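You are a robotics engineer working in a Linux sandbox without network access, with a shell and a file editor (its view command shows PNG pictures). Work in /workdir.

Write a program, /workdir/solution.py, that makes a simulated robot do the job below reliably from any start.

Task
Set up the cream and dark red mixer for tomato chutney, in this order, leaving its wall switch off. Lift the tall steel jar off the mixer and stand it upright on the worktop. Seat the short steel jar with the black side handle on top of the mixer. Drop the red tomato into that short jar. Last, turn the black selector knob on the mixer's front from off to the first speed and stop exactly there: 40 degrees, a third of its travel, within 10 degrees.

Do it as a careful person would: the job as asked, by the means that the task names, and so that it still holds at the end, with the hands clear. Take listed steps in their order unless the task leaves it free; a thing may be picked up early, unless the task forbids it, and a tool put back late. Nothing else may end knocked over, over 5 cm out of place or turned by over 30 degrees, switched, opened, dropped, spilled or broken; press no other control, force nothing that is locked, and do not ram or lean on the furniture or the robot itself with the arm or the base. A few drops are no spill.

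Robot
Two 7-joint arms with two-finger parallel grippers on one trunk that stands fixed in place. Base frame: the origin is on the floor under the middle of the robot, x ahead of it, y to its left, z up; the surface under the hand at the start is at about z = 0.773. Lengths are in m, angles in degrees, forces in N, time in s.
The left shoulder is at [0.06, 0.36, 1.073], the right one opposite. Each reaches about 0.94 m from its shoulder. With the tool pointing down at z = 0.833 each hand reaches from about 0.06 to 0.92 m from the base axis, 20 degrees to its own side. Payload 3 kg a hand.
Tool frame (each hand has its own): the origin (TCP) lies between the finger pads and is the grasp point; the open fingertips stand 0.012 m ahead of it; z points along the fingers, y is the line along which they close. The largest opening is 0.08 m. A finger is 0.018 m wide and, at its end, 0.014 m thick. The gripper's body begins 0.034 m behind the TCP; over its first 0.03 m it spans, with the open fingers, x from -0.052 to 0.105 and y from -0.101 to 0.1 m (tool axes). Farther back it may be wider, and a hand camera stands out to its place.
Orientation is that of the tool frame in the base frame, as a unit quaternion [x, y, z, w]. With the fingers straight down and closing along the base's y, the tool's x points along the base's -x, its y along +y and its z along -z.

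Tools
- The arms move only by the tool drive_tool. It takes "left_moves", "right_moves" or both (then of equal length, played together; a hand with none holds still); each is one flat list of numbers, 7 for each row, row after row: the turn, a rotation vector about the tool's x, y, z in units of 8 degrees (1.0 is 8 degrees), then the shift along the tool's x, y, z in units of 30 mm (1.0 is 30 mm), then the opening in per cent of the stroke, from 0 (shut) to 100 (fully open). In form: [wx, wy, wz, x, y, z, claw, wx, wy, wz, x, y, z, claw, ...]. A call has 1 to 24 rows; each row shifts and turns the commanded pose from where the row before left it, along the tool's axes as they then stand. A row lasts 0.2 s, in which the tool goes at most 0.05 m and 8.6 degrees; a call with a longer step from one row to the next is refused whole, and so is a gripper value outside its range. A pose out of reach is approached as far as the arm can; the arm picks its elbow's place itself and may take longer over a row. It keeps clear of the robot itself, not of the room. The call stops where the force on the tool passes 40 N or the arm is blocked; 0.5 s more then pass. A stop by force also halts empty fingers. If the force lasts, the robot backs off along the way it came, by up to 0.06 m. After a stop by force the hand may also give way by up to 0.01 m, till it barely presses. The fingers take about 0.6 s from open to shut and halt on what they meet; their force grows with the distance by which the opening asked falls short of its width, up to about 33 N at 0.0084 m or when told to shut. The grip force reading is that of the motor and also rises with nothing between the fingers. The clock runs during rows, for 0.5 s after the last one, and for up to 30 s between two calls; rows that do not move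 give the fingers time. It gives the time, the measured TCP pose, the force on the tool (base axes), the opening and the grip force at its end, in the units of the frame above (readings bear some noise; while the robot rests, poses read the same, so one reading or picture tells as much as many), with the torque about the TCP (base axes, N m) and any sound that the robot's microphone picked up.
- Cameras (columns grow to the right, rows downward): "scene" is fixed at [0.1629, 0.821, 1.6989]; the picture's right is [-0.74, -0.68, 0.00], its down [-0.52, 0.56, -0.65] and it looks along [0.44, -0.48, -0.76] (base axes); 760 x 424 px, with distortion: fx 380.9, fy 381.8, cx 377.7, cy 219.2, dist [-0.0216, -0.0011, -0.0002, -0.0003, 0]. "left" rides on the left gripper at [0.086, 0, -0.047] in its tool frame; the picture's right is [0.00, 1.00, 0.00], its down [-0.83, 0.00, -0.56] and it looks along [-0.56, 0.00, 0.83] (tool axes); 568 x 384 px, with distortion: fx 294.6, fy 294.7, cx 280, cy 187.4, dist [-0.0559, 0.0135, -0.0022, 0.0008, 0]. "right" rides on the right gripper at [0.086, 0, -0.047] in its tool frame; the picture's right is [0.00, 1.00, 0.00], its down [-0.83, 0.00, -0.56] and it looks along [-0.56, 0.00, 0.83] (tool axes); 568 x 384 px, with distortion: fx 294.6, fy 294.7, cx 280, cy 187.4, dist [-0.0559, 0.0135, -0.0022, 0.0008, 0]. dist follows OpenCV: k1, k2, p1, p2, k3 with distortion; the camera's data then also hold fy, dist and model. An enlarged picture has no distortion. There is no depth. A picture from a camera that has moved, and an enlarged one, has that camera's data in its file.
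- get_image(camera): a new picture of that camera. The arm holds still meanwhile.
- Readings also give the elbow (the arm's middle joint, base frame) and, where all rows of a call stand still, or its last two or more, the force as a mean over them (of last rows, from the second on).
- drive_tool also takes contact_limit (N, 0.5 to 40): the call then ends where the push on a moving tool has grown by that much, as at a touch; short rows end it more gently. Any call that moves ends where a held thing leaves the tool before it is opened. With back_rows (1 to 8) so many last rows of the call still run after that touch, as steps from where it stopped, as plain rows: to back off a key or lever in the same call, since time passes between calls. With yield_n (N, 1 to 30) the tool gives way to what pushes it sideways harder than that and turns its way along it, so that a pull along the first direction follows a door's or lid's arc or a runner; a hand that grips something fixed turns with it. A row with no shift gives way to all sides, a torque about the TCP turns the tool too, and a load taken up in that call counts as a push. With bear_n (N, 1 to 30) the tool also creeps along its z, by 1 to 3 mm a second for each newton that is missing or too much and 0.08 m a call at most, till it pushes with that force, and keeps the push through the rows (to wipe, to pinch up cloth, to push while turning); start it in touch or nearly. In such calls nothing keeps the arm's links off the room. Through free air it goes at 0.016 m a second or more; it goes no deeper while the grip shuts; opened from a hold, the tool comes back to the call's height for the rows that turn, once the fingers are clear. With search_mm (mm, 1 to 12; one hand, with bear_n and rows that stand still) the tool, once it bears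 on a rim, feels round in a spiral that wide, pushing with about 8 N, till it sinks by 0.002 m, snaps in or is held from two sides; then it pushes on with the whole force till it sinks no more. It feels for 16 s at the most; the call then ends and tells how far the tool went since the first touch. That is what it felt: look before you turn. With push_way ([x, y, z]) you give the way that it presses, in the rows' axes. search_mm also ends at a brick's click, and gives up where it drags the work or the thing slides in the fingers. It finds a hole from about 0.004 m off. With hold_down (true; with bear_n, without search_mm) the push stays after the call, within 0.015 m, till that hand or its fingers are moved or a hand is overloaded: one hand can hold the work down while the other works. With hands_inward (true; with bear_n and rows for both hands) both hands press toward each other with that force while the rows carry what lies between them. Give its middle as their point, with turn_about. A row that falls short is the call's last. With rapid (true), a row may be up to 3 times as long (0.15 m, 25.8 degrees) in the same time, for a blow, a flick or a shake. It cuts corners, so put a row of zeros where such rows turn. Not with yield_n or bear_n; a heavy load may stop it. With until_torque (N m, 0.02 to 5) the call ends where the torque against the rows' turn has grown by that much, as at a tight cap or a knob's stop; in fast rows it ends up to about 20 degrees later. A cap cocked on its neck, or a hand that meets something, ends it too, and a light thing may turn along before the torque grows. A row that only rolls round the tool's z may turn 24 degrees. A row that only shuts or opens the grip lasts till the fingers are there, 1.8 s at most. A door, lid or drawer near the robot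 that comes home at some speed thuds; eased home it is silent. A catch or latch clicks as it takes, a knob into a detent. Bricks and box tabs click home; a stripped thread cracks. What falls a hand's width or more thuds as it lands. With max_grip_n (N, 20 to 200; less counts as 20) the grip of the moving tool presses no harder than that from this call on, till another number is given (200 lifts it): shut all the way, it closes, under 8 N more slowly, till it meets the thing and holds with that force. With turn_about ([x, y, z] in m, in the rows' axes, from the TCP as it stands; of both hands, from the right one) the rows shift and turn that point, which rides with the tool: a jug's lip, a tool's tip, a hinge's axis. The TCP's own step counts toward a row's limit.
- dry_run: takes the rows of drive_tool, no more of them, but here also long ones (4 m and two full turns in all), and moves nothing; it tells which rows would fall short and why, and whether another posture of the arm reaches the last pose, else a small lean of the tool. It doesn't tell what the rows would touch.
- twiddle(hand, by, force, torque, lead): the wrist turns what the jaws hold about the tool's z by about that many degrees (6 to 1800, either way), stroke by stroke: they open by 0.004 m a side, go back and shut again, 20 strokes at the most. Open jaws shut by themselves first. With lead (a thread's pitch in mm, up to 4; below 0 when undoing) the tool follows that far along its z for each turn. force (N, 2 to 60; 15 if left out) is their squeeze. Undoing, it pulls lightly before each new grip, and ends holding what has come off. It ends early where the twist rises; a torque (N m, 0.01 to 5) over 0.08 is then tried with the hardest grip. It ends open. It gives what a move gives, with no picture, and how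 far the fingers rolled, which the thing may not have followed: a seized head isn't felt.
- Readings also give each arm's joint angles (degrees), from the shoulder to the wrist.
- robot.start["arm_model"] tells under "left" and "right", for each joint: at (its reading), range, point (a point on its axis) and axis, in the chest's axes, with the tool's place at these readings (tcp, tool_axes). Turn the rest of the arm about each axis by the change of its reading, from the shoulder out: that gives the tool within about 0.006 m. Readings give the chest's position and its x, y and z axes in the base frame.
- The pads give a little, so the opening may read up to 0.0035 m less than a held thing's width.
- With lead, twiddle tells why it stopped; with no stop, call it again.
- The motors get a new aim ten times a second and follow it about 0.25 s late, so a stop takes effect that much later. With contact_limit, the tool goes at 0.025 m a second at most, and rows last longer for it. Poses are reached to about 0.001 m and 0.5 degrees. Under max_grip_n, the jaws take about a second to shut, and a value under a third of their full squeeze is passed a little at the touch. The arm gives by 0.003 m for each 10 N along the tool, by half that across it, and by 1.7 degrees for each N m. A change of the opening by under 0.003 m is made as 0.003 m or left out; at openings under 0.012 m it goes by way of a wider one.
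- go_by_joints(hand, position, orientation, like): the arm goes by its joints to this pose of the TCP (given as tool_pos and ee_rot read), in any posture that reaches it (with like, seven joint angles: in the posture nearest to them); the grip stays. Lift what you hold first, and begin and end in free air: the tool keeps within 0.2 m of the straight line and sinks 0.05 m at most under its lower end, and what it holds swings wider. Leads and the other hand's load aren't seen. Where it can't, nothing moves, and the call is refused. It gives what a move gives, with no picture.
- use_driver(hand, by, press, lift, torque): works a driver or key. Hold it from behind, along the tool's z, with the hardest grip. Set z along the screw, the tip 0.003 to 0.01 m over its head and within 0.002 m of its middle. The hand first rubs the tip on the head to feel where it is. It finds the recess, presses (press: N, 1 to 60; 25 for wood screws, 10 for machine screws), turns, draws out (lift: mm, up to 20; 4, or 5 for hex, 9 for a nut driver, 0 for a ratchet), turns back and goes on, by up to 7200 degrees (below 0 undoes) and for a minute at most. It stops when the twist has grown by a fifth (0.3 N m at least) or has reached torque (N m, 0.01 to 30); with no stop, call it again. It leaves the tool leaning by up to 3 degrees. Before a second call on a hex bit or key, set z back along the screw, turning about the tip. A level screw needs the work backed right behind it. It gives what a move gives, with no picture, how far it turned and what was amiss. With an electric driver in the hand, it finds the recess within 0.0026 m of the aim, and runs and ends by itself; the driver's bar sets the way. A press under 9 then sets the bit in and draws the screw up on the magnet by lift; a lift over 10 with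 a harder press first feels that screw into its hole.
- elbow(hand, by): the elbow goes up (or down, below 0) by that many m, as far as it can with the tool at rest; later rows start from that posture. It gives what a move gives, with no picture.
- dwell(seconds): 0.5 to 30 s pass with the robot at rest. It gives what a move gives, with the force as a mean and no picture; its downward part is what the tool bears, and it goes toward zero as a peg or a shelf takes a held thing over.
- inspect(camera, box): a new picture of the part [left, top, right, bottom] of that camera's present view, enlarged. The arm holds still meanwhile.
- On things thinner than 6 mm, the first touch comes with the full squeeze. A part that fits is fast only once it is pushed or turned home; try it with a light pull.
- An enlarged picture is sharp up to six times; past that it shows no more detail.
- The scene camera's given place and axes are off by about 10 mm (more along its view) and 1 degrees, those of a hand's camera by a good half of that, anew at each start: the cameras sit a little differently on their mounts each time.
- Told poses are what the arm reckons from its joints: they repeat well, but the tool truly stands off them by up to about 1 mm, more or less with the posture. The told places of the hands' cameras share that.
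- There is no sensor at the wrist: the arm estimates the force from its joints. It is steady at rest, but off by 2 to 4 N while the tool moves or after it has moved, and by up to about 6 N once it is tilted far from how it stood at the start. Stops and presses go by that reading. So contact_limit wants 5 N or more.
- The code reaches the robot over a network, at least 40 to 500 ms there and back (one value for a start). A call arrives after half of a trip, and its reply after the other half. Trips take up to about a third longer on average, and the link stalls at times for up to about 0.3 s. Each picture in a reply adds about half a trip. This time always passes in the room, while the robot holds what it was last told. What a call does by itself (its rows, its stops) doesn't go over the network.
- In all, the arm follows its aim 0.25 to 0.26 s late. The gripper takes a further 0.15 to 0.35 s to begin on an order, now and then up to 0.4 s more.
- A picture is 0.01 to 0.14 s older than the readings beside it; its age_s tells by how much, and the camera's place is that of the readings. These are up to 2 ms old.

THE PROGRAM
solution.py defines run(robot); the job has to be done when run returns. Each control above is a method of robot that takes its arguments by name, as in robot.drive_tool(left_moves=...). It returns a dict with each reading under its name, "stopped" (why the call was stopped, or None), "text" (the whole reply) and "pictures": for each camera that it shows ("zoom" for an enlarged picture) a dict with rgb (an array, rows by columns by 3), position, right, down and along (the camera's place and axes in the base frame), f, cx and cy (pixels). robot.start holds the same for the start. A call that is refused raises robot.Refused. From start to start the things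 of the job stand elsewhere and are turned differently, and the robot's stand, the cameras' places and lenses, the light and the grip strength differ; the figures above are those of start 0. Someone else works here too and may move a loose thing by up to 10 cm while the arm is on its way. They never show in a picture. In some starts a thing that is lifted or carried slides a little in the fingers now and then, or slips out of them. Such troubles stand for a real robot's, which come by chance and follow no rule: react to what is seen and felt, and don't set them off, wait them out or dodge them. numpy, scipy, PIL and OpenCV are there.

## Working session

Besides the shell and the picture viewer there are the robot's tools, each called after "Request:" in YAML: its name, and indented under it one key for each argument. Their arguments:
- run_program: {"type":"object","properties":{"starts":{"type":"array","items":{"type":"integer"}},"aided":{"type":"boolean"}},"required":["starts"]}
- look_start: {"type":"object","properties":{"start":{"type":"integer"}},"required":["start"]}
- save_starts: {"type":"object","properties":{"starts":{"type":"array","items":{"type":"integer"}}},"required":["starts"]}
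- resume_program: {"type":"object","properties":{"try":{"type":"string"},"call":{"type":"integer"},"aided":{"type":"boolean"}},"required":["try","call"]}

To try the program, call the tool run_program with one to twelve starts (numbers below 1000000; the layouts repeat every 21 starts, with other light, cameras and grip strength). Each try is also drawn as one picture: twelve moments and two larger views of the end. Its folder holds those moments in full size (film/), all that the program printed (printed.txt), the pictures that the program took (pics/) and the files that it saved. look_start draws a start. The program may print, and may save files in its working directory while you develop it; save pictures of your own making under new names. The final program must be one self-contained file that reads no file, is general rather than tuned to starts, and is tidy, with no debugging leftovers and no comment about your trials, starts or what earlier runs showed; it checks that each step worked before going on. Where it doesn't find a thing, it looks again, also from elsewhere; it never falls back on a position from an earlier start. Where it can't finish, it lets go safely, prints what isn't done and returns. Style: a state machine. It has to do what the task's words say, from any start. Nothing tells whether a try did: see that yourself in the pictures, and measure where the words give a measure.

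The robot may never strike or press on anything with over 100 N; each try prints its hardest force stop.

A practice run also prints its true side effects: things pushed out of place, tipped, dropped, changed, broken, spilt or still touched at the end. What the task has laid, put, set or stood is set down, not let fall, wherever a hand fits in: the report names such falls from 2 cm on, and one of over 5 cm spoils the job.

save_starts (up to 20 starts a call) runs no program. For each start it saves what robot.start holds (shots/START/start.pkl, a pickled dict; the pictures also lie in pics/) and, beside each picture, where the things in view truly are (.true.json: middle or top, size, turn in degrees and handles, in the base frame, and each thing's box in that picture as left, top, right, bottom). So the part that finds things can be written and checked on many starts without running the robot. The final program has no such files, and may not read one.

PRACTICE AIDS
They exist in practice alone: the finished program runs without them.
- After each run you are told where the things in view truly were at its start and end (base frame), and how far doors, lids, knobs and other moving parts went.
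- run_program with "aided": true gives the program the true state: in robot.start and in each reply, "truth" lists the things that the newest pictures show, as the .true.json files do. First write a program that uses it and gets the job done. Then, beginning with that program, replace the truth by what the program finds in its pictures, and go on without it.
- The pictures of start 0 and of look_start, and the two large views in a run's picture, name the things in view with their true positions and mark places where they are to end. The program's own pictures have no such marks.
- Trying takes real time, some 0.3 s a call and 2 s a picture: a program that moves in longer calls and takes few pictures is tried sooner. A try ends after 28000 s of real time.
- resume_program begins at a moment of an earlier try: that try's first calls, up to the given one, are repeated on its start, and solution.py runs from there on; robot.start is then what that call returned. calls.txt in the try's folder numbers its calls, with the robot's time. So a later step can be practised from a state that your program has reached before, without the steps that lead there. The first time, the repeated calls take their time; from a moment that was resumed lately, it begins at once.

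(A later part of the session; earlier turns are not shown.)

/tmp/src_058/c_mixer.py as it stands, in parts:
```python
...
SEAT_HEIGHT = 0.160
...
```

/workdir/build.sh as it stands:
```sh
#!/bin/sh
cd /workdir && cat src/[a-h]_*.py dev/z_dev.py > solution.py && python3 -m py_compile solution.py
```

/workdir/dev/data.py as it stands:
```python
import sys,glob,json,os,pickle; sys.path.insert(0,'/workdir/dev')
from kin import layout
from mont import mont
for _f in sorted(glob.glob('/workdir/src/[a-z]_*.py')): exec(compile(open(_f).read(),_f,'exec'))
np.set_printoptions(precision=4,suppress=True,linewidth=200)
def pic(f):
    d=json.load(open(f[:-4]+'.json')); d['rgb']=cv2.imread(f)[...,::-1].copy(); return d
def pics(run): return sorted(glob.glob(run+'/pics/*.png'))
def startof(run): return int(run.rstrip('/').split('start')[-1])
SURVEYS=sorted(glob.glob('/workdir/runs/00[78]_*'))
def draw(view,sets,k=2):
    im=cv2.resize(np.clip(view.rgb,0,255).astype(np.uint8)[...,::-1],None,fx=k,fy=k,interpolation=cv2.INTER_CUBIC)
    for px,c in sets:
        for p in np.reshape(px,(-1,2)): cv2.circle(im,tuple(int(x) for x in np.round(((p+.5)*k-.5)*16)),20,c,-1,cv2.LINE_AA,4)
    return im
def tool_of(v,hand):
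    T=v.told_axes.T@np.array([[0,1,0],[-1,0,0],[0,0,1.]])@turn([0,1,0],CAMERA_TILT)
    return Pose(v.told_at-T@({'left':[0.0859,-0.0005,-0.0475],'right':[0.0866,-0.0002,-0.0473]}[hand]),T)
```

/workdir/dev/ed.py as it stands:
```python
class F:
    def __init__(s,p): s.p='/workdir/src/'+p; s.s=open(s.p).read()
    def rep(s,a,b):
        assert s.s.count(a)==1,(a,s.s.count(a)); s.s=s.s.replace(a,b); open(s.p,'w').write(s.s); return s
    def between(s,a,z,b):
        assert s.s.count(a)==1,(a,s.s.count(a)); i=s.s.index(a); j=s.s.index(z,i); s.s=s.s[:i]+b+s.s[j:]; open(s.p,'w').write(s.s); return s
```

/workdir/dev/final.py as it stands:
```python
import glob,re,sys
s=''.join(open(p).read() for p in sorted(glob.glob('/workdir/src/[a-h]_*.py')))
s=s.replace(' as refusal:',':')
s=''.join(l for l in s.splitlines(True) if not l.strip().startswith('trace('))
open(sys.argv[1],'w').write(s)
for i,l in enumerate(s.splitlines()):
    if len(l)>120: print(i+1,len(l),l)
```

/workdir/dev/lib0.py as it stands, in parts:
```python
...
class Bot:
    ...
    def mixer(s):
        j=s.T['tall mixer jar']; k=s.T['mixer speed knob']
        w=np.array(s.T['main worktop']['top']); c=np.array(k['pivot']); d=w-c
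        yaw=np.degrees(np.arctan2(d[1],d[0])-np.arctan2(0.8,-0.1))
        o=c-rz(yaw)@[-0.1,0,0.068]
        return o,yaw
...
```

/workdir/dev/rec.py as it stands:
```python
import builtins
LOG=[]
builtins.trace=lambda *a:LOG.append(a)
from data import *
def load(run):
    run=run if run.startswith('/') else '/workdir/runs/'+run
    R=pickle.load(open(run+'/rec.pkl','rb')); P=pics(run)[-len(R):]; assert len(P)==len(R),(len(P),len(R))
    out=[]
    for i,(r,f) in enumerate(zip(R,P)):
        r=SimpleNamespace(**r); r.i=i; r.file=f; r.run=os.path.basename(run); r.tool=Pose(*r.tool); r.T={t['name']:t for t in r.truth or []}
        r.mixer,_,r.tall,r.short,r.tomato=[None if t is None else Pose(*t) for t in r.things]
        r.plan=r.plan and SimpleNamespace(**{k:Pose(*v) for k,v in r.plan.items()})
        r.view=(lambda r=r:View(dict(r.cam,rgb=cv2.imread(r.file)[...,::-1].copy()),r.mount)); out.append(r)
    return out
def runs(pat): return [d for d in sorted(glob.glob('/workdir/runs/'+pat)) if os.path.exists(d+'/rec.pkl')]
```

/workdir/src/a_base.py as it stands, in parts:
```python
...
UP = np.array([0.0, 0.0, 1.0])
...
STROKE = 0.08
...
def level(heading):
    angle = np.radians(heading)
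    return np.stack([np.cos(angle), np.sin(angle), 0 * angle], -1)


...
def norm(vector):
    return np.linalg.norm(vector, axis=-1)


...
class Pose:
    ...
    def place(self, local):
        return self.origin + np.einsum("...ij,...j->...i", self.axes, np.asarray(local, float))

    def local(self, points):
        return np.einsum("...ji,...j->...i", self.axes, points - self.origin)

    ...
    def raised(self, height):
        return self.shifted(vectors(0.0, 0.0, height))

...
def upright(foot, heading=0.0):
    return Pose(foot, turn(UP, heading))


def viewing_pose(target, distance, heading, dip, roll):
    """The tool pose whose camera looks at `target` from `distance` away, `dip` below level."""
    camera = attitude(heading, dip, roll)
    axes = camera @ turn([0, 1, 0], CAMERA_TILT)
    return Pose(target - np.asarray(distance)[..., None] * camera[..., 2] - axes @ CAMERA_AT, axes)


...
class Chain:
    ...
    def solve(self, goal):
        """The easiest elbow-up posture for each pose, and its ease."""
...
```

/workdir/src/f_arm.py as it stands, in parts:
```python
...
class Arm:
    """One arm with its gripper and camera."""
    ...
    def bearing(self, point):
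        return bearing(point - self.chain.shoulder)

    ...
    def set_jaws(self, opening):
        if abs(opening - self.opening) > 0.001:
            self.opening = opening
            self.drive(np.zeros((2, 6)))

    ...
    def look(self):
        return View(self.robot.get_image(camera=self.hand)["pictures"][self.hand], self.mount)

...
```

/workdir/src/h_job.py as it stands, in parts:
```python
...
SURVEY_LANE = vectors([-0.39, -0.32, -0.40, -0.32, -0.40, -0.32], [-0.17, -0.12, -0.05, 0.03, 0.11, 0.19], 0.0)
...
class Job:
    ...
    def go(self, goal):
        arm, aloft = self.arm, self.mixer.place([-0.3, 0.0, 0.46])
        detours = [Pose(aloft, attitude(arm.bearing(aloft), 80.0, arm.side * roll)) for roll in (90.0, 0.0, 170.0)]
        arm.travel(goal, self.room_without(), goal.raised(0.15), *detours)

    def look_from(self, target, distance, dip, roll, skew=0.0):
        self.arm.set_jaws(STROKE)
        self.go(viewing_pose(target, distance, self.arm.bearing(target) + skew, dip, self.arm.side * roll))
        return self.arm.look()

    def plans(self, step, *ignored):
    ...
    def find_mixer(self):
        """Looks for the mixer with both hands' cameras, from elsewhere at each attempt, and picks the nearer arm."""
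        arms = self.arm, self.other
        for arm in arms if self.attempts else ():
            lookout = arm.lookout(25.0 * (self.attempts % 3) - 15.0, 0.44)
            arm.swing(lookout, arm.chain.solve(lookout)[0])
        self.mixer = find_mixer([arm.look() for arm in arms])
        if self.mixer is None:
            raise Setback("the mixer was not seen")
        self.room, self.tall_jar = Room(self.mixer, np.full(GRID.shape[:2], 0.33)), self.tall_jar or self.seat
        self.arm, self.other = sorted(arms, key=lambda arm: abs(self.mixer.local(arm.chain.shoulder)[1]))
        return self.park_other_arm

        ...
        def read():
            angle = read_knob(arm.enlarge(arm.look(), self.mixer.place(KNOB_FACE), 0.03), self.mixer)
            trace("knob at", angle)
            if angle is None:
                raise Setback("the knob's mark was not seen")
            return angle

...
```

```bash
cd /workdir/dev && cat > /tmp/x.py <<'E'
from rec import *
for s in sorted(map(int,os.listdir('/workdir/shots')),key=lambda s:(s%21,s)):
    T={t['name']:t for f in ('left','right','scene') for t in json.load(open(f'/workdir/shots/{s}/pics/000_{f}.true.json'))['things']}
    st=pickle.load(open(f'/workdir/shots/{s}/start.pkl','rb'))
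    seat=T['mixer jar seat']; mixer=upright(np.array(seat['top'])-SEAT_HEIGHT*UP,seat['yaw'])
    out=[]
    for h in ('right','left'):
        arm=Arm(SimpleNamespace(start=st),h)
        t=mixer.raised(SEAT_HEIGHT+0.09).origin
        e=[float(arm.chain.solve(viewing_pose(t,0.33,arm.bearing(t),d,arm.side*172))[1]) for d in (86,71)]
        e2=min(float(arm.chain.solve(viewing_pose(t,0.55,arm.bearing(t),90,arm.side*172))[1]) for t in mixer.place(SURVEY_LANE))
        t=mixer.place([-0.03,0,0.18])
        e3=min(float(arm.chain.solve(viewing_pose(t,d,arm.bearing(t),dip,arm.side*r))[1]) for d,dip,r in ((0.41, 39.0, 0.0), (0.42, 55.0, 80.0), (0.45, 64.0, 160.0)))
        out.append('%s sh %s d %.3f insp %3d %3d surv %3d cal %3d'%(h[0],mixer.local(arm.chain.shoulder)[:2].round(2),norm(mixer.local(arm.chain.shoulder)[:2]),*e,e2,e3))
    print(s%21,s,seat['top'],seat['yaw'],*out)
E
PYTHONPATH=.:$PYTHONPATH python /tmp/x.py
```

```text
Traceback (most recent call last):
  File "/tmp/x.py", line 5, in <module>
    seat=T['mixer jar seat']; mixer=upright(np.array(seat['top'])-SEAT_HEIGHT*UP,seat['yaw'])
         ~^^^^^^^^^^^^^^^^^^
KeyError: 'mixer jar seat'
```

```bash
cd /workdir/dev && python - <<'E'
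s=open('/tmp/x.py').read()
s=s.replace("    seat=T['mixer jar seat'];","""    if 'mixer jar seat' not in T:
        k=T['mixer speed knob']; yaw=T['main worktop']['yaw']; T['mixer jar seat']=dict(top=(np.array(k['pivot'])+0.1*level(yaw)+0.092*UP).round(3).tolist(),yaw=yaw)
    seat=T['mixer jar seat'];""")
open('/tmp/x.py','w').write(s)
E
PYTHONPATH=.:$PYTHONPATH python /tmp/x.py
```

```text
0 0 [0.836, -0.072, 0.933] 7.0 r sh [-0.81 -0.19] d 0.828 insp  42  13 surv  22 cal  12 l sh [-0.72  0.52] d 0.888 insp  28  16 surv  35 cal  13
0 2016 [0.836, -0.072, 0.933] 7.0 r sh [-0.81 -0.19] d 0.828 insp  42  13 surv  22 cal  12 l sh [-0.72  0.52] d 0.888 insp  27  16 surv  35 cal  13
1 1 [0.817, -0.075, 0.929] -3.0 r sh [-0.74 -0.32] d 0.809 insp  41  11 surv  19 cal  12 l sh [-0.78  0.39] d 0.873 insp  36  15 surv  28 cal  12
1 2017 [0.817, -0.075, 0.929] -3.0 r sh [-0.74 -0.32] d 0.809 insp  41  11 surv  19 cal  12 l sh [-0.78  0.39] d 0.873 insp  36  15 surv  28 cal  12
2 2 [0.772, -0.19, 0.944] -4.0 r sh [-0.7  -0.22] d 0.732 insp  39  12 surv  17 cal  15 l sh [-0.75  0.5 ] d 0.900 insp  15  18 surv  37 cal  14
2 2018 [0.772, -0.19, 0.944] -4.0 r sh [-0.7  -0.22] d 0.732 insp  39  12 surv  17 cal  15 l sh [-0.75  0.5 ] d 0.900 insp  15  18 surv  37 cal  14
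3 3 [0.835, -0.198, 0.939] -2.0 r sh [-0.77 -0.19] d 0.792 insp  41  12 surv  20 cal  13 l sh [-0.79  0.53] d 0.955 insp -90  23 surv  39 cal  15
3 2019 [0.835, -0.198, 0.939] -2.0 r sh [-0.77 -0.19] d 0.792 insp  41  12 surv  20 cal  13 l sh [-0.79  0.53] d 0.955 insp -90  23 surv  39 cal  15
4 4 [0.885, -0.352, 0.933] 0.0 r sh [-0.82 -0.01] d 0.825 insp  42  12 surv  24 cal  12 l sh [-0.82  0.71] d 1.090 insp -90 -90 surv -90 cal -90
5 5 [0.822, -0.381, 0.929] -5.0 r sh [-0.76 -0.05] d 0.762 insp  38  10 surv  17 cal  12 l sh [-0.82  0.67] d 1.063 insp -90 -90 surv -90 cal -90
5 2000 [0.822, -0.381, 0.929] -5.0 r sh [-0.76 -0.05] d 0.762 insp  38  10 surv  17 cal  12 l sh [-0.82  0.67] d 1.063 insp -90 -90 surv -90 cal -90
6 6 [0.836, -0.052, 0.941] 4.0 r sh [-0.8  -0.25] d 0.835 insp  41  14 surv  23 cal  13 l sh [-0.75  0.47] d 0.879 insp  31  16 surv  33 cal  13
6 2001 [0.836, -0.052, 0.941] 4.0 r sh [-0.8  -0.25] d 0.835 insp  41  14 surv  23 cal  13 l sh [-0.75  0.47] d 0.879 insp  31  16 surv  33 cal  13
7 7 [0.904, -0.367, 0.933] -5.0 r sh [-0.84 -0.07] d 0.844 insp  41  13 surv  25 cal  12 l sh [-0.9   0.65] d 1.114 insp -90 -90 surv -90 cal -90
7 2002 [0.904, -0.367, 0.933] -5.0 r sh [-0.84 -0.07] d 0.844 insp  41  13 surv  25 cal  12 l sh [-0.9   0.65] d 1.114 insp -90 -90 surv -90 cal -90
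8 8 [0.792, -0.234, 0.931] -3.0 r sh [-0.72 -0.16] d 0.743 insp  37  10 surv  16 cal  13 l sh [-0.76  0.55] d 0.943 insp -90  21 surv  38 cal  14
8 2003 [0.792, -0.234, 0.931] -3.0 r sh [-0.72 -0.16] d 0.743 insp  37  10 surv  16 cal  13 l sh [-0.76  0.55] d 0.943 insp -90  21 surv  38 cal  14
9 9 [0.836, 0.078, 0.943] 5.0 r sh [-0.81 -0.37] d 0.891 insp  22  18 surv  29 cal  14 l sh [-0.75  0.35] d 0.826 insp  41  14 surv  25 cal  13
9 219 [0.836, 0.078, 0.943] 5.0 r sh [-0.81 -0.37] d 0.891 insp  23  18 surv  29 cal  14 l sh [-0.75  0.35] d 0.826 insp  41  14 surv  25 cal  13
9 324 [0.836, 0.077, 0.943] 5.0 r sh [-0.81 -0.37] d 0.891 insp  23  18 surv  29 cal  14 l sh [-0.75  0.35] d 0.826 insp  41  14 surv  25 cal  13
9 2004 [0.836, 0.078, 0.943] 5.0 r sh [-0.81 -0.37] d 0.891 insp  23  18 surv  29 cal  14 l sh [-0.75  0.35] d 0.826 insp  41  14 surv  25 cal  13
10 10 [0.788, -0.317, 0.928] -3.0 r sh [-0.72 -0.08] d 0.729 insp  37   9 surv  15 cal  13 l sh [-0.76  0.64] d 0.994 insp -90  28 surv  12 cal  16
10 2005 [0.788, -0.316, 0.928] -3.0 r sh [-0.72 -0.08] d 0.729 insp  37   9 surv  15 cal  13 l sh [-0.76  0.64] d 0.994 insp -90  28 surv  13 cal  16
11 11 [0.884, -0.377, 0.927] 2.0 r sh [-0.82  0.05] d 0.824 insp  42  12 surv  23 cal  12 l sh [-0.8   0.77] d 1.106 insp -90 -90 surv -90 cal -90
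11 2006 [0.884, -0.377, 0.927] 2.0 r sh [-0.82  0.05] d 0.824 insp  42  12 surv  23 cal  12 l sh [-0.8   0.77] d 1.105 insp -90 -90 surv -90 cal -90
12 12 [0.894, -0.125, 0.937] 4.0 r sh [-0.85 -0.18] d 0.866 insp  37  15 surv  28 cal  13 l sh [-0.8   0.54] d 0.965 insp -90  24 surv  39 cal  16
12 2007 [0.894, -0.125, 0.937] 4.0 r sh [-0.85 -0.18] d 0.867 insp  37  15 surv  28 cal  13 l sh [-0.8   0.54] d 0.965 insp -90  24 surv  39 cal  16
13 13 [0.808, -0.375, 0.943] -1.0 r sh [-0.75  0.  ] d 0.748 insp  39  12 surv  19 cal  14 l sh [-0.76  0.72] d 1.049 insp -90 -90 surv -90 cal -90
13 2008 [0.808, -0.375, 0.943] -1.0 r sh [-0.75  0.  ] d 0.748 insp  39  12 surv  19 cal  14 l sh [-0.76  0.72] d 1.049 insp -90 -90 surv -90 cal -90
14 14 [0.806, -0.165, 0.929] -4.0 r sh [-0.73 -0.25] d 0.771 insp  39  10 surv  16 cal  12 l sh [-0.78  0.47] d 0.912 insp   6  18 surv  35 cal  13
14 2009 [0.806, -0.165, 0.929] -4.0 r sh [-0.73 -0.25] d 0.771 insp  39  10 surv  16 cal  12 l sh [-0.78  0.47] d 0.912 insp   6  18 surv  35 cal  13
15 15 [0.874, 0.042, 0.944] 2.0 r sh [-0.83 -0.37] d 0.908 insp   0  19 surv  31 cal  14 l sh [-0.8   0.35] d 0.874 insp  32  17 surv  30 cal  14
15 435 [0.874, 0.042, 0.944] 2.0 r sh [-0.83 -0.37] d 0.908 insp   0  19 surv  31 cal  14 l sh [-0.8   0.35] d 0.874 insp  32  17 surv  29 cal  14
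15 2010 [0.874, 0.042, 0.944] 2.0 r sh [-0.83 -0.37] d 0.907 insp   0  19 surv  31 cal  14 l sh [-0.8   0.35] d 0.874 insp  32  17 surv  29 cal  14
16 16 [0.87, -0.362, 0.927] -1.0 r sh [-0.81 -0.01] d 0.810 insp  41  11 surv  21 cal  12 l sh [-0.82  0.71] d 1.085 insp -90 -90 surv -90 cal -90
16 2011 [0.87, -0.362, 0.927] -1.0 r sh [-0.81 -0.01] d 0.810 insp  41  11 surv  21 cal  12 l sh [-0.82  0.71] d 1.085 insp -90 -90 surv -90 cal -90
17 17 [0.849, -0.061, 0.944] 7.0 r sh [-0.82 -0.2 ] d 0.844 insp  41  15 surv  26 cal  13 l sh [-0.73  0.51] d 0.894 insp  20  18 surv  37 cal  14
17 2012 [0.849, -0.062, 0.944] 7.0 r sh [-0.82 -0.2 ] d 0.844 insp  41  15 surv  26 cal  13 l sh [-0.73  0.51] d 0.895 insp  19  18 surv  37 cal  14
18 18 [0.849, -0.141, 0.943] -1.0 r sh [-0.79 -0.23] d 0.819 insp  42  13 surv  22 cal  13 l sh [-0.8   0.49] d 0.934 insp -90  22 surv  40 cal  15
18 2013 [0.849, -0.141, 0.943] -1.0 r sh [-0.78 -0.23] d 0.819 insp  42  13 surv  22 cal  13 l sh [-0.8   0.49] d 0.935 insp -90  22 surv  40 cal  15
19 19 [0.818, -0.203, 0.937] -2.0 r sh [-0.75 -0.18] d 0.774 insp  40  11 surv  18 cal  13 l sh [-0.78  0.54] d 0.944 insp -90  22 surv  39 cal  15
19 2014 [0.818, -0.203, 0.937] -2.0 r sh [-0.75 -0.18] d 0.774 insp  40  11 surv  18 cal  13 l sh [-0.78  0.54] d 0.944 insp -90  22 surv  39 cal  15
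20 20 [0.836, -0.008, 0.943] 5.0 r sh [-0.8  -0.28] d 0.852 insp  41  15 surv  25 cal  13 l sh [-0.74  0.43] d 0.859 insp  39  16 surv  30 cal  13
20 2015 [0.836, -0.008, 0.943] 5.0 r sh [-0.8  -0.28] d 0.852 insp  41  15 surv  25 cal  13 l sh [-0.74  0.43] d 0.859 insp  39  15 surv  30 cal  13
```

```bash
cd /workdir/dev && grep -n "skew" ../src/h_job.py; cat > /tmp/e.py <<'E'
from ed import F
F('h_job.py').rep('''    def look_from(self, target, distance, dip, roll, skew=0.0):
        self.arm.set_jaws(STROKE)
        self.go(viewing_pose(target, distance, self.arm.bearing(target) + skew, dip, self.arm.side * roll))
        return self.arm.look()
''','''    def look_from(self, target, distance, dip, roll):
        """Takes a picture of `target`, at a flatter dip where the arm doesn't reach the one asked for."""
        arm = self.arm
        poses = viewing_pose(target, distance, arm.bearing(target), dip - np.arange(0.0, 21.0, 4.0), arm.side * roll)
        arm.set_jaws(STROKE)
        self.go(poses[np.argmax(arm.chain.solve(poses)[1] > 5.0)])
        return arm.look()
''').rep('''key=lambda arm: abs(self.mixer.local(arm.chain.shoulder)[1]))''','''key=lambda arm: norm(self.mixer.origin - arm.chain.shoulder))''')
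E
PYTHONPATH=.:$PYTHONPATH python /tmp/e.py; grep -n "look_from\|sorted(arms" ../src/h_job.py
cat > /tmp/y.py <<'E'
from rec import *
for s in range(21):
    T={t['name']:t for f in ('left','right','scene') for t in json.load(open(f'/workdir/shots/{s}/pics/000_{f}.true.json'))['things']}
    st=pickle.load(open(f'/workdir/shots/{s}/start.pkl','rb'))
    if 'mixer jar seat' not in T:
        k=T['mixer speed knob']; yaw=T['main worktop']['yaw']; T['mixer jar seat']=dict(top=(np.array(k['pivot'])+0.1*level(yaw)+0.092*UP).round(3).tolist(),yaw=yaw)
    seat=T['mixer jar seat']; mixer=upright(np.array(seat['top'])-SEAT_HEIGHT*UP,seat['yaw'])
    out=[]
    for h in ('right','left'):
        arm=Arm(SimpleNamespace(start=st),h)
        def k(t,d,dip,r):
            e=arm.chain.solve(viewing_pose(t,d,arm.bearing(t),dip-np.arange(0,21.,4),arm.side*r))[1]
            return int(np.argmax(e>5)) if (e>5).any() else -1
        out.append([k(mixer.raised(SEAT_HEIGHT+0.09).origin,.33,d,172) for d in (86,71)]+[k(t,.55,90,172) for t in mixer.place(SURVEY_LANE)]+[k(mixer.place([-0.03,0,0.18]),*a) for a in ((0.41, 39.0, 0.0), (0.42, 55.0, 80.0), (0.45, 64.0, 160.0))])
    print(s,*out)
E
PYTHONPATH=.:$PYTHONPATH python /tmp/y.py
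```

```text
74:    def look_from(self, target, distance, dip, roll, skew=0.0):
76:        self.go(viewing_pose(target, distance, self.arm.bearing(target) + skew, dip, self.arm.side * roll))
74:    def look_from(self, target, distance, dip, roll):
143:        self.arm, self.other = sorted(arms, key=lambda arm: norm(self.mixer.origin - arm.chain.shoulder))
150:            views.append(self.look_from(self.mixer.place([-0.03, 0.0, 0.18]), distance, dip, roll))
163:        views = [self.look_from(self.seat.place([0.0, 0.0, 0.09]), 0.33, dip, 172.0) for dip in (86.0, 71.0)]
180:        views = [self.look_from(self.mixer.place(station + shift), 0.55, 90.0, 172.0) for station in SURVEY_LANE]
0 [0, 0, 0, 0, 0, 0, 0, 0, 0, 0, 0] [0, 0, 0, 0, 0, 0, 0, 0, 0, 0, 0]
1 [0, 0, 0, 0, 0, 0, 0, 0, 0, 0, 0] [0, 0, 0, 0, 0, 0, 0, 0, 0, 0, 0]
2 [0, 0, 0, 0, 0, 0, 0, 0, 0, 0, 0] [0, 0, 0, 0, 0, 0, 0, 0, 0, 0, 0]
3 [0, 0, 0, 0, 0, 0, 0, 0, 0, 0, 0] [2, 0, 0, 0, 0, 0, 0, 0, 0, 0, 0]
4 [0, 0, 0, 0, 0, 0, 0, 0, 0, 0, 0] [-1, 3, 2, 2, 0, 0, 0, 0, 2, 3, 0]
5 [0, 0, 0, 0, 0, 0, 0, 0, 0, 0, 0] [-1, 2, 2, 1, 0, 0, 0, 0, 1, 2, 0]
6 [0, 0, 0, 0, 0, 0, 0, 0, 0, 0, 0] [0, 0, 0, 0, 0, 0, 0, 0, 0, 0, 0]
7 [0, 0, 0, 0, 0, 0, 0, 0, 0, 0, 0] [-1, 5, 2, 2, 0, 0, 0, 0, 2, 3, 0]
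8 [0, 0, 0, 0, 0, 0, 0, 0, 0, 0, 0] [1, 0, 0, 0, 0, 0, 0, 0, 0, 0, 0]
9 [0, 0, 0, 0, 0, 0, 0, 0, 0, 0, 0] [0, 0, 0, 0, 0, 0, 0, 0, 0, 0, 0]
10 [0, 0, 0, 0, 0, 0, 0, 0, 0, 0, 0] [3, 0, 0, 0, 0, 0, 0, 0, 0, 0, 0]
11 [0, 0, 0, 0, 0, 0, 0, 0, 0, 0, 0] [-1, 4, 3, 3, 1, 0, 0, 0, 2, 3, 0]
12 [0, 0, 0, 0, 0, 0, 0, 0, 0, 0, 0] [2, 0, 0, 0, 0, 0, 0, 0, 0, 0, 0]
13 [0, 0, 0, 0, 0, 0, 0, 0, 0, 0, 0] [5, 2, 2, 2, 0, 0, 0, 0, 1, 2, 0]
14 [0, 0, 0, 0, 0, 0, 0, 0, 0, 0, 0] [0, 0, 0, 0, 0, 0, 0, 0, 0, 0, 0]
15 [1, 0, 0, 0, 0, 0, 0, 0, 0, 0, 0] [0, 0, 0, 0, 0, 0, 0, 0, 0, 0, 0]
16 [0, 0, 0, 0, 0, 0, 0, 0, 0, 0, 0] [-1, 3, 2, 2, 0, 0, 0, 0, 1, 2, 0]
17 [0, 0, 0, 0, 0, 0, 0, 0, 0, 0, 0] [0, 0, 0, 0, 0, 0, 0, 0, 0, 0, 0]
18 [0, 0, 0, 0, 0, 0, 0, 0, 0, 0, 0] [1, 0, 0, 0, 0, 0, 0, 0, 0, 0, 0]
19 [0, 0, 0, 0, 0, 0, 0, 0, 0, 0, 0] [2, 0, 0, 0, 0, 0, 0, 0, 0, 0, 0]
20 [0, 0, 0, 0, 0, 0, 0, 0, 0, 0, 0] [0, 0, 0, 0, 0, 0, 0, 0, 0, 0, 0]
```

```bash
cd /workdir && ./build.sh && sed -i 's/key=lambda arm: norm(self.mixer.origin - arm.chain.shoulder))/key=lambda arm: -norm(self.mixer.origin - arm.chain.shoulder))/' solution.py && grep -n "sorted(arms" solution.py; cd dev; cat > /tmp/z.py <<'E'
from rec import *
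ims=[]
for r in ('066_start431','066_start439'):
    P=pics('/workdir/runs/'+r); print(len(P),[os.path.basename(p) for p in P[-13:]])
    ims.append(np.hstack([cv2.imread(P[-12]),cv2.imread(P[-11])]))
cv2.imwrite('/tmp/tom.png',np.vstack(ims))
E
PYTHONPATH=.:$PYTHONPATH python /tmp/z.py
```

```text
1241:        self.arm, self.other = sorted(arms, key=lambda arm: -norm(self.mixer.origin - arm.chain.shoulder))
54 ['134_right.png', '151_right.png', '153_right.png', '155_right.png', '157_right.png', '159_right.png', '161_right.png', '163_right.png', '166_right.png', '173_right.png', '174_zoom.png', '181_right.png', '182_zoom.png']
54 ['134_right.png', '151_right.png', '153_right.png', '155_right.png', '157_right.png', '159_right.png', '161_right.png', '163_right.png', '165_right.png', '173_right.png', '174_zoom.png', '181_right.png', '182_zoom.png']
```

View /tmp/tom.png

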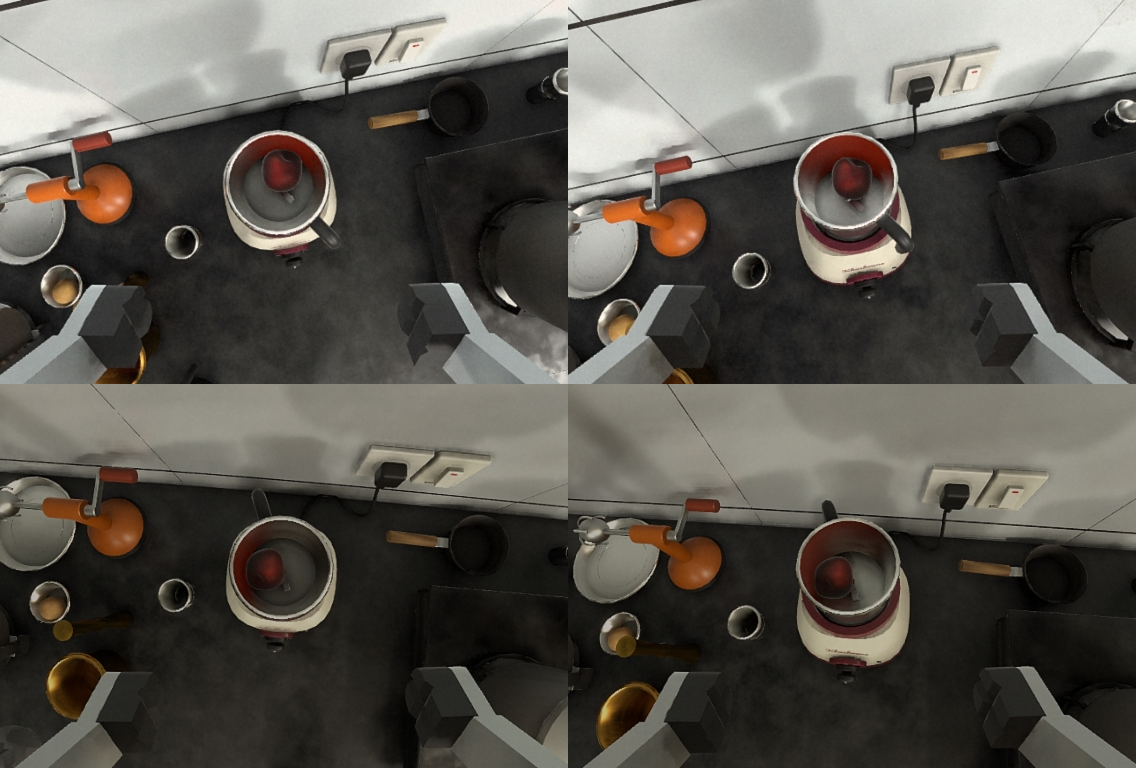

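Request:
run_program:
  starts: [435,440]

```text
start 435: the program ran to its end; ended at 485 s after 213 calls; force stops 0; side effects: none; picture: runs/069_start435/film.png
truly, at the start (base frame, m): tall mixer jar middle [0.898, 0.043, 1.029], turned 2.0 degrees; main worktop top [0.648, 0.835, 0.784], turned 2.0 degrees; small mixer jar middle [0.608, 0.147, 0.837], turned 96.0 degrees; mixer jar seat top [0.874, 0.042, 0.944], turned 2.0 degrees; ripe tomato middle [0.507, 0.367, 0.802], turned -99.0 degrees; mixer speed knob middle [0.762, 0.038, 0.852], turned to 0.0 degrees (shut 0.0, open 120.0); pressure cooker lid middle [0.628, -0.313, 1.08], turned 152.0 degrees; tea pan middle [0.668, -0.585, 0.966], turned -178.0 degrees; small burner knob middle [0.502, -0.591, 0.842], turned to 0.0 degrees (shut 0.0, open 160.0); pressure cooker middle [0.639, -0.318, 0.981], turned 152.0 degrees; large burner knob middle [0.497, -0.414, 0.842], turned to 0.0 degrees (shut 0.0, open 160.0); puri press lid middle [0.676, 0.508, 0.908], turned to 110.0 degrees (shut 0.0, open 110.0); brass mortar middle [0.643, 0.365, 0.827], turned 2.0 degrees; small mixer jar lid middle [0.458, 0.529, 0.805], turned 2.0 degrees; hood fan knob middle [0.575, -0.488, 1.639], turned to 0.0 degrees (shut 0.0, open 120.0); medium burner knob middle [0.508, -0.767, 0.842], turned to 0.0 degrees (shut 0.0, open 160.0)
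truly, at the end (base frame, m): tall mixer jar middle [0.479, -0.095, 0.869], turned -10.0 degrees; main worktop top [0.648, 0.835, 0.784], turned 2.0 degrees; small mixer jar middle [0.897, 0.046, 0.997], turned 15.0 degrees; ripe tomato middle [0.874, 0.022, 0.998], turned -115.0 degrees; mixer speed knob middle [0.762, 0.038, 0.852], turned to 40.1 degrees (shut 0.0, open 120.0); mixer grinder middle [0.874, 0.042, 0.875], turned -88.0 degrees; tall mixer jar lid middle [0.455, -0.09, 0.976], turned -10.0 degrees; mixer grinder plug middle [1.036, -0.093, 0.959], turned -88.0 degrees; pressure cooker lid middle [0.628, -0.313, 1.08], turned 152.0 degrees; peppercorn cup middle [0.819, 0.22, 0.822], turned 7.0 degrees; pressure cooker middle [0.639, -0.318, 0.981], turned 152.0 degrees; mixer wall switch middle [1.033, -0.173, 0.964], turned to -11.0 degrees (shut -11.0, open 11.0); mixer grinder cord middle [1.016, -0.05, 0.82]; brass pestle middle [0.754, 0.338, 0.872], turned 2.0 degrees
truly, parts that move: mixer speed knob turns from 0 (shut) to 120 (open) degrees: 0 at the start, 0 to 40.1 on the way, 40.1 at the end; small burner knob turns from 0 (shut) to 160 (open) degrees: 0 at the start, 0 to 0 on the way, 0 at the end; large burner knob turns from 0 (shut) to 160 (open) degrees: 0 at the start, 0 to 0 on the way, 0 at the end; puri press lid turns from 0 (shut) to 110 (open) degrees: 110 at the start, 110 to 110 on the way, 110 at the end; hood fan knob turns from 0 (shut) to 120 (open) degrees: 0 at the start, 0 to 0 on the way, 0 at the end; medium burner knob turns from 0 (shut) to 160 (open) degrees: 0 at the start, 0 to 0 on the way, 0 at the end; mixer wall switch turns from -11 (shut) to 11 (open) degrees: -11 at the start, -11 to -11 on the way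, -11 at the end; coconut scraper crank turns from 0 (shut) to 360 (open) degrees: -0.4 at the start, -0.4 to -0.4 on the way, -0.4 at the end
Setback in seat_short_jar: a move was stopped

start 440: the program ran to its end; ended at 322 s after 155 calls; force stops 0; side effects: none; picture: runs/069_start440/film.png
truly, at the start (base frame, m): tall mixer jar middle [0.86, -0.006, 1.028], turned 5.0 degrees; main worktop top [0.568, 0.772, 0.783], turned 5.0 degrees; small mixer jar middle [0.506, -0.073, 0.836], turned -150.0 degrees; ripe tomato middle [0.59, 0.174, 0.801], turned -38.0 degrees; mixer speed knob middle [0.725, -0.018, 0.851], turned to 0.0 degrees (shut 0.0, open 120.0); tall mixer jar lid middle [0.836, -0.008, 1.135], turned 5.0 degrees; pressure cooker lid middle [0.61, -0.376, 1.079], turned 155.0 degrees; pressure cooker middle [0.621, -0.381, 0.98], turned 155.0 degrees; kadhi ladle middle [0.921, 0.44, 1.258], turned -85.0 degrees; puri press lid middle [0.613, 0.447, 0.907], turned to 110.0 degrees (shut 0.0, open 110.0); brass pestle middle [0.701, 0.281, 0.871], turned 5.0 degrees; brass mortar middle [0.589, 0.302, 0.826], turned 5.0 degrees; mixer grinder middle [0.836, -0.008, 0.874], turned -85.0 degrees; coconut scraper crank middle [0.889, 0.376, 0.923], turned to -0.4 degrees (shut 0.0, open 360.0); mixer grinder plug middle [1.005, -0.134, 0.958], turned -85.0 degrees; mixer wall switch middle [1.006, -0.215, 0.963], turned to -11.0 degrees (shut -11.0, open 11.0)
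truly, at the end (base frame, m): tall mixer jar middle [0.414, -0.202, 0.868], turned 16.0 degrees; main worktop top [0.568, 0.772, 0.783], turned 5.0 degrees; small mixer jar middle [0.813, -0.017, 0.996], turned -156.0 degrees; ripe tomato middle [0.848, -0.023, 0.996], turned 1.0 degrees; mixer speed knob middle [0.725, -0.018, 0.851], turned to 39.9 degrees (shut 0.0, open 120.0); mixer grinder middle [0.836, -0.008, 0.874], turned -85.0 degrees; pressure cooker lid middle [0.61, -0.376, 1.079], turned 155.0 degrees; tall mixer jar lid middle [0.39, -0.208, 0.975], turned 16.0 degrees; mixer grinder plug middle [1.005, -0.134, 0.958], turned -85.0 degrees; peppercorn cup middle [0.772, 0.167, 0.821], turned 10.0 degrees; pressure cooker middle [0.621, -0.381, 0.98], turned 155.0 degrees; mixer wall switch middle [1.006, -0.215, 0.963], turned to -11.0 degrees (shut -11.0, open 11.0); brass pestle middle [0.701, 0.281, 0.871], turned 5.0 degrees; mixer grinder cord middle [0.983, -0.092, 0.819]
truly, parts that move: mixer speed knob turns from 0 (shut) to 120 (open) degrees: 0 at the start, 0 to 40 on the way, 39.9 at the end; puri press lid turns from 0 (shut) to 110 (open) degrees: 110 at the start, 110 to 110 on the way, 110 at the end; coconut scraper crank turns from 0 (shut) to 360 (open) degrees: -0.4 at the start, -0.4 to -0.4 on the way, -0.4 at the end; mixer wall switch turns from -11 (shut) to 11 (open) degrees: -11 at the start, -11 to -11 on the way, -11 at the end; top ladle drawer slides from 0 (shut) to 430 (open) mm: 0 at the start, 0 to 0 on the way, 0 at the end; mixer coupler turns from 0 (shut) to 360 (open) degrees: -0 at the start, -0 to -0 on the way, -0 at the end
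```

```bash
cd /workdir && grep -n "STATE\|SETBACK\|options" runs/069_start435/log.txt | tr '\n' ';' | cut -c1-1800; echo; n=$(grep -n SETBACK runs/069_start435/log.txt | head -1 | cut -d: -f1); sed -n "$((n-16)),$((n+8))p" runs/069_start435/log.txt | cut -c1-330
```

```text
1:STATE find_mixer;4:STATE park_other_arm;7:STATE calibrate;21:STATE inspect_mixer;30:STATE survey;51:STATE choose_step;60:options {'take_tall_jar': np.float64(-inf), 'change_arms': np.float64(-1.82)};61:STATE change_arms;62:STATE park_other_arm;65:STATE calibrate;79:STATE inspect_mixer;88:STATE survey;109:STATE choose_step;118:options {'take_tall_jar': np.float64(-1.22), 'change_arms': np.float64(-inf)};119:STATE take_tall_jar;131:STATE stand_tall_jar;144:STATE inspect_mixer;158:STATE survey;180:STATE choose_step;182:options {'take_short_jar': np.float64(-0.46)};183:STATE take_short_jar;200:STATE seat_short_jar;202:SETBACK a move was stopped;203:STATE recover;207:STATE inspect_mixer;221:STATE survey;243:STATE choose_step;245:options {'take_short_jar': np.float64(-0.42)};246:STATE take_short_jar;264:STATE seat_short_jar;287:STATE inspect_mixer;301:STATE survey;322:STATE choose_step;324:options {'take_tomato': np.float64(-0.5)};325:STATE take_tomato;345:STATE drop_tomato;352:STATE inspect_mixer;366:STATE survey;387:STATE choose_step;389:options {'turn_knob': np.float64(-0.65)};390:STATE turn_knob;

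travel 1 5.7734 69.1955
  go_by l t 202.5 [0.65, 0.0916, 1.1387] F [-0.7, 1.2, 1.8] w 0.0799 g 0.1 q [31, 14, 4, 96, -43, 73, -79] 
  drive l t 204.5 [0.6499, 0.0917, 1.1388] F [-0.7, 1.3, 1.9] w 0.0306 g 0.1 q [31, 14, 4, 96, -43, 73, -79] 
  drive l t 209.8 [0.6502, 0.0915, 1.0688] F [0.7, 2.7, 4.7] w 0.0306 g 0.0 q [34, 17, 0, 102, -44, 66, -74] 
  drive l t 215.2 [0.6502, 0.0918, 0.9999] F [1.5, 1.2, 3.0] w 0.0306 g 0.1 q [33, 21, 0, 105, -47, 60, -68] 
  pic 38 get_image []
standing 0.6324 [-0.0012  0.0008 -0.0001  0.079  -0.6759]
  drive l t 221.5 [0.6507, 0.0925, 0.9293] F [-0.8, 1.5, 3.8] w 0.0306 g 0.1 q [33, 27, -1, 106, -51, 55, -62] 
  pic 39 get_image []
standing 0.7413 [-0.0012  0.0004  0.0003 -0.2429 -0.0309]
  drive l t 226.4 [0.6491, 0.0924, 0.8798] F [-0.9, 0.9, 3.6] w 0.0306 g 0.0 q [34, 32, -2, 106, -53, 52, -58] 
  drive l t 228.0 [0.6491, 0.0924, 0.8801] F [-0.7, 1.2, 4.3] w 0.004 g 31.0 q [33, 32, -1, 106, -53, 52, -59] 
  drive l t 229.9 [0.6496, 0.0922, 0.9098] F [0.3, 0.6, 0.0] w 0.0025 g 30.8 q [33, 29, -1, 106, -52, 54, -61] 
  drive l t 232.8 [0.6501, 0.0914, 1.1088] F [1.1, 2.2, -2.6] w 0.0029 g 30.9 q [33, 15, 2, 99, -44, 70, -77] 
STATE seat_short_jar
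  drive l t 235.5 [0.7371, 0.0418, 1.1048] F [0.3, 1.2, 1.2] w 0.0 g 21.7 q [27, 24, 4, 90, -45, 48, -103] ['heard: thud', 'stopped in row 9 (left hand): the held thing left the tool; the commanded pose is now the measured one']
SETBACK a move was stopped
STATE recover
  drive l t 237.0 [0.7372, 0.0418, 1.1048] F [0.0, 1.1, 0.9] w 0.0299 g 0.0 q [27, 24, 4, 90, -45, 48, -103] 
  drive l t 239.2 [0.7367, 0.0416, 1.135] F [-1.9, 0.6, -0.3] w 0.0299 g 0.0 q [26, 22, 5, 88, -43, 51, -105] 
  drive l t 240.6 [0.7366, 0.0417, 1.1844] F [1.0, 1.7, -0.9] w 0.0299 g 0.0 q [26, 21, 6, 83, -41, 56, -110] 
STATE inspect_mixer
  drive l t 242.5 [0.7368, 0.0416, 1.1849] F [0.8, 1.7, -0.8] w 0.0796 g 0.1 q [26, 21, 6, 83, -41, 56, -110] 
travel 1 4.3479 32.8036
  go_by l t 244.8 [0.8141, 0.0586, 1.2738] F [-0.3, 0.2, -1.8] w 0.0796 g 0.1 q [23, 30, -1, 60, -6, 52, -169] 
```

```bash
cd /workdir && python dev/final.py /workdir/solution.py && cp solution.py /tmp/final_v3.py && diff /tmp/final_v2.py solution.py; md5sum solution.py; grep -c "trace" solution.py
```

```text
1160,1163c1160,1166
<     def look_from(self, target, distance, dip, roll, skew=0.0):
<         self.arm.set_jaws(STROKE)
<         self.go(viewing_pose(target, distance, self.arm.bearing(target) + skew, dip, self.arm.side * roll))
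<         return self.arm.look()
---
>     def look_from(self, target, distance, dip, roll):
>         """Takes a picture of `target`, at a flatter dip where the arm doesn't reach the one asked for."""
>         arm = self.arm
>         poses = viewing_pose(target, distance, arm.bearing(target), dip - np.arange(0.0, 21.0, 4.0), arm.side * roll)
>         arm.set_jaws(STROKE)
>         self.go(poses[np.argmax(arm.chain.solve(poses)[1] > 5.0)])
>         return arm.look()
1226c1229
<         self.arm, self.other = sorted(arms, key=lambda arm: abs(self.mixer.local(arm.chain.shoulder)[1]))
---
>         self.arm, self.other = sorted(arms, key=lambda arm: norm(self.mixer.origin - arm.chain.shoulder))
9994668151b2a5acb7938521b7fe99bc  solution.py
7
```

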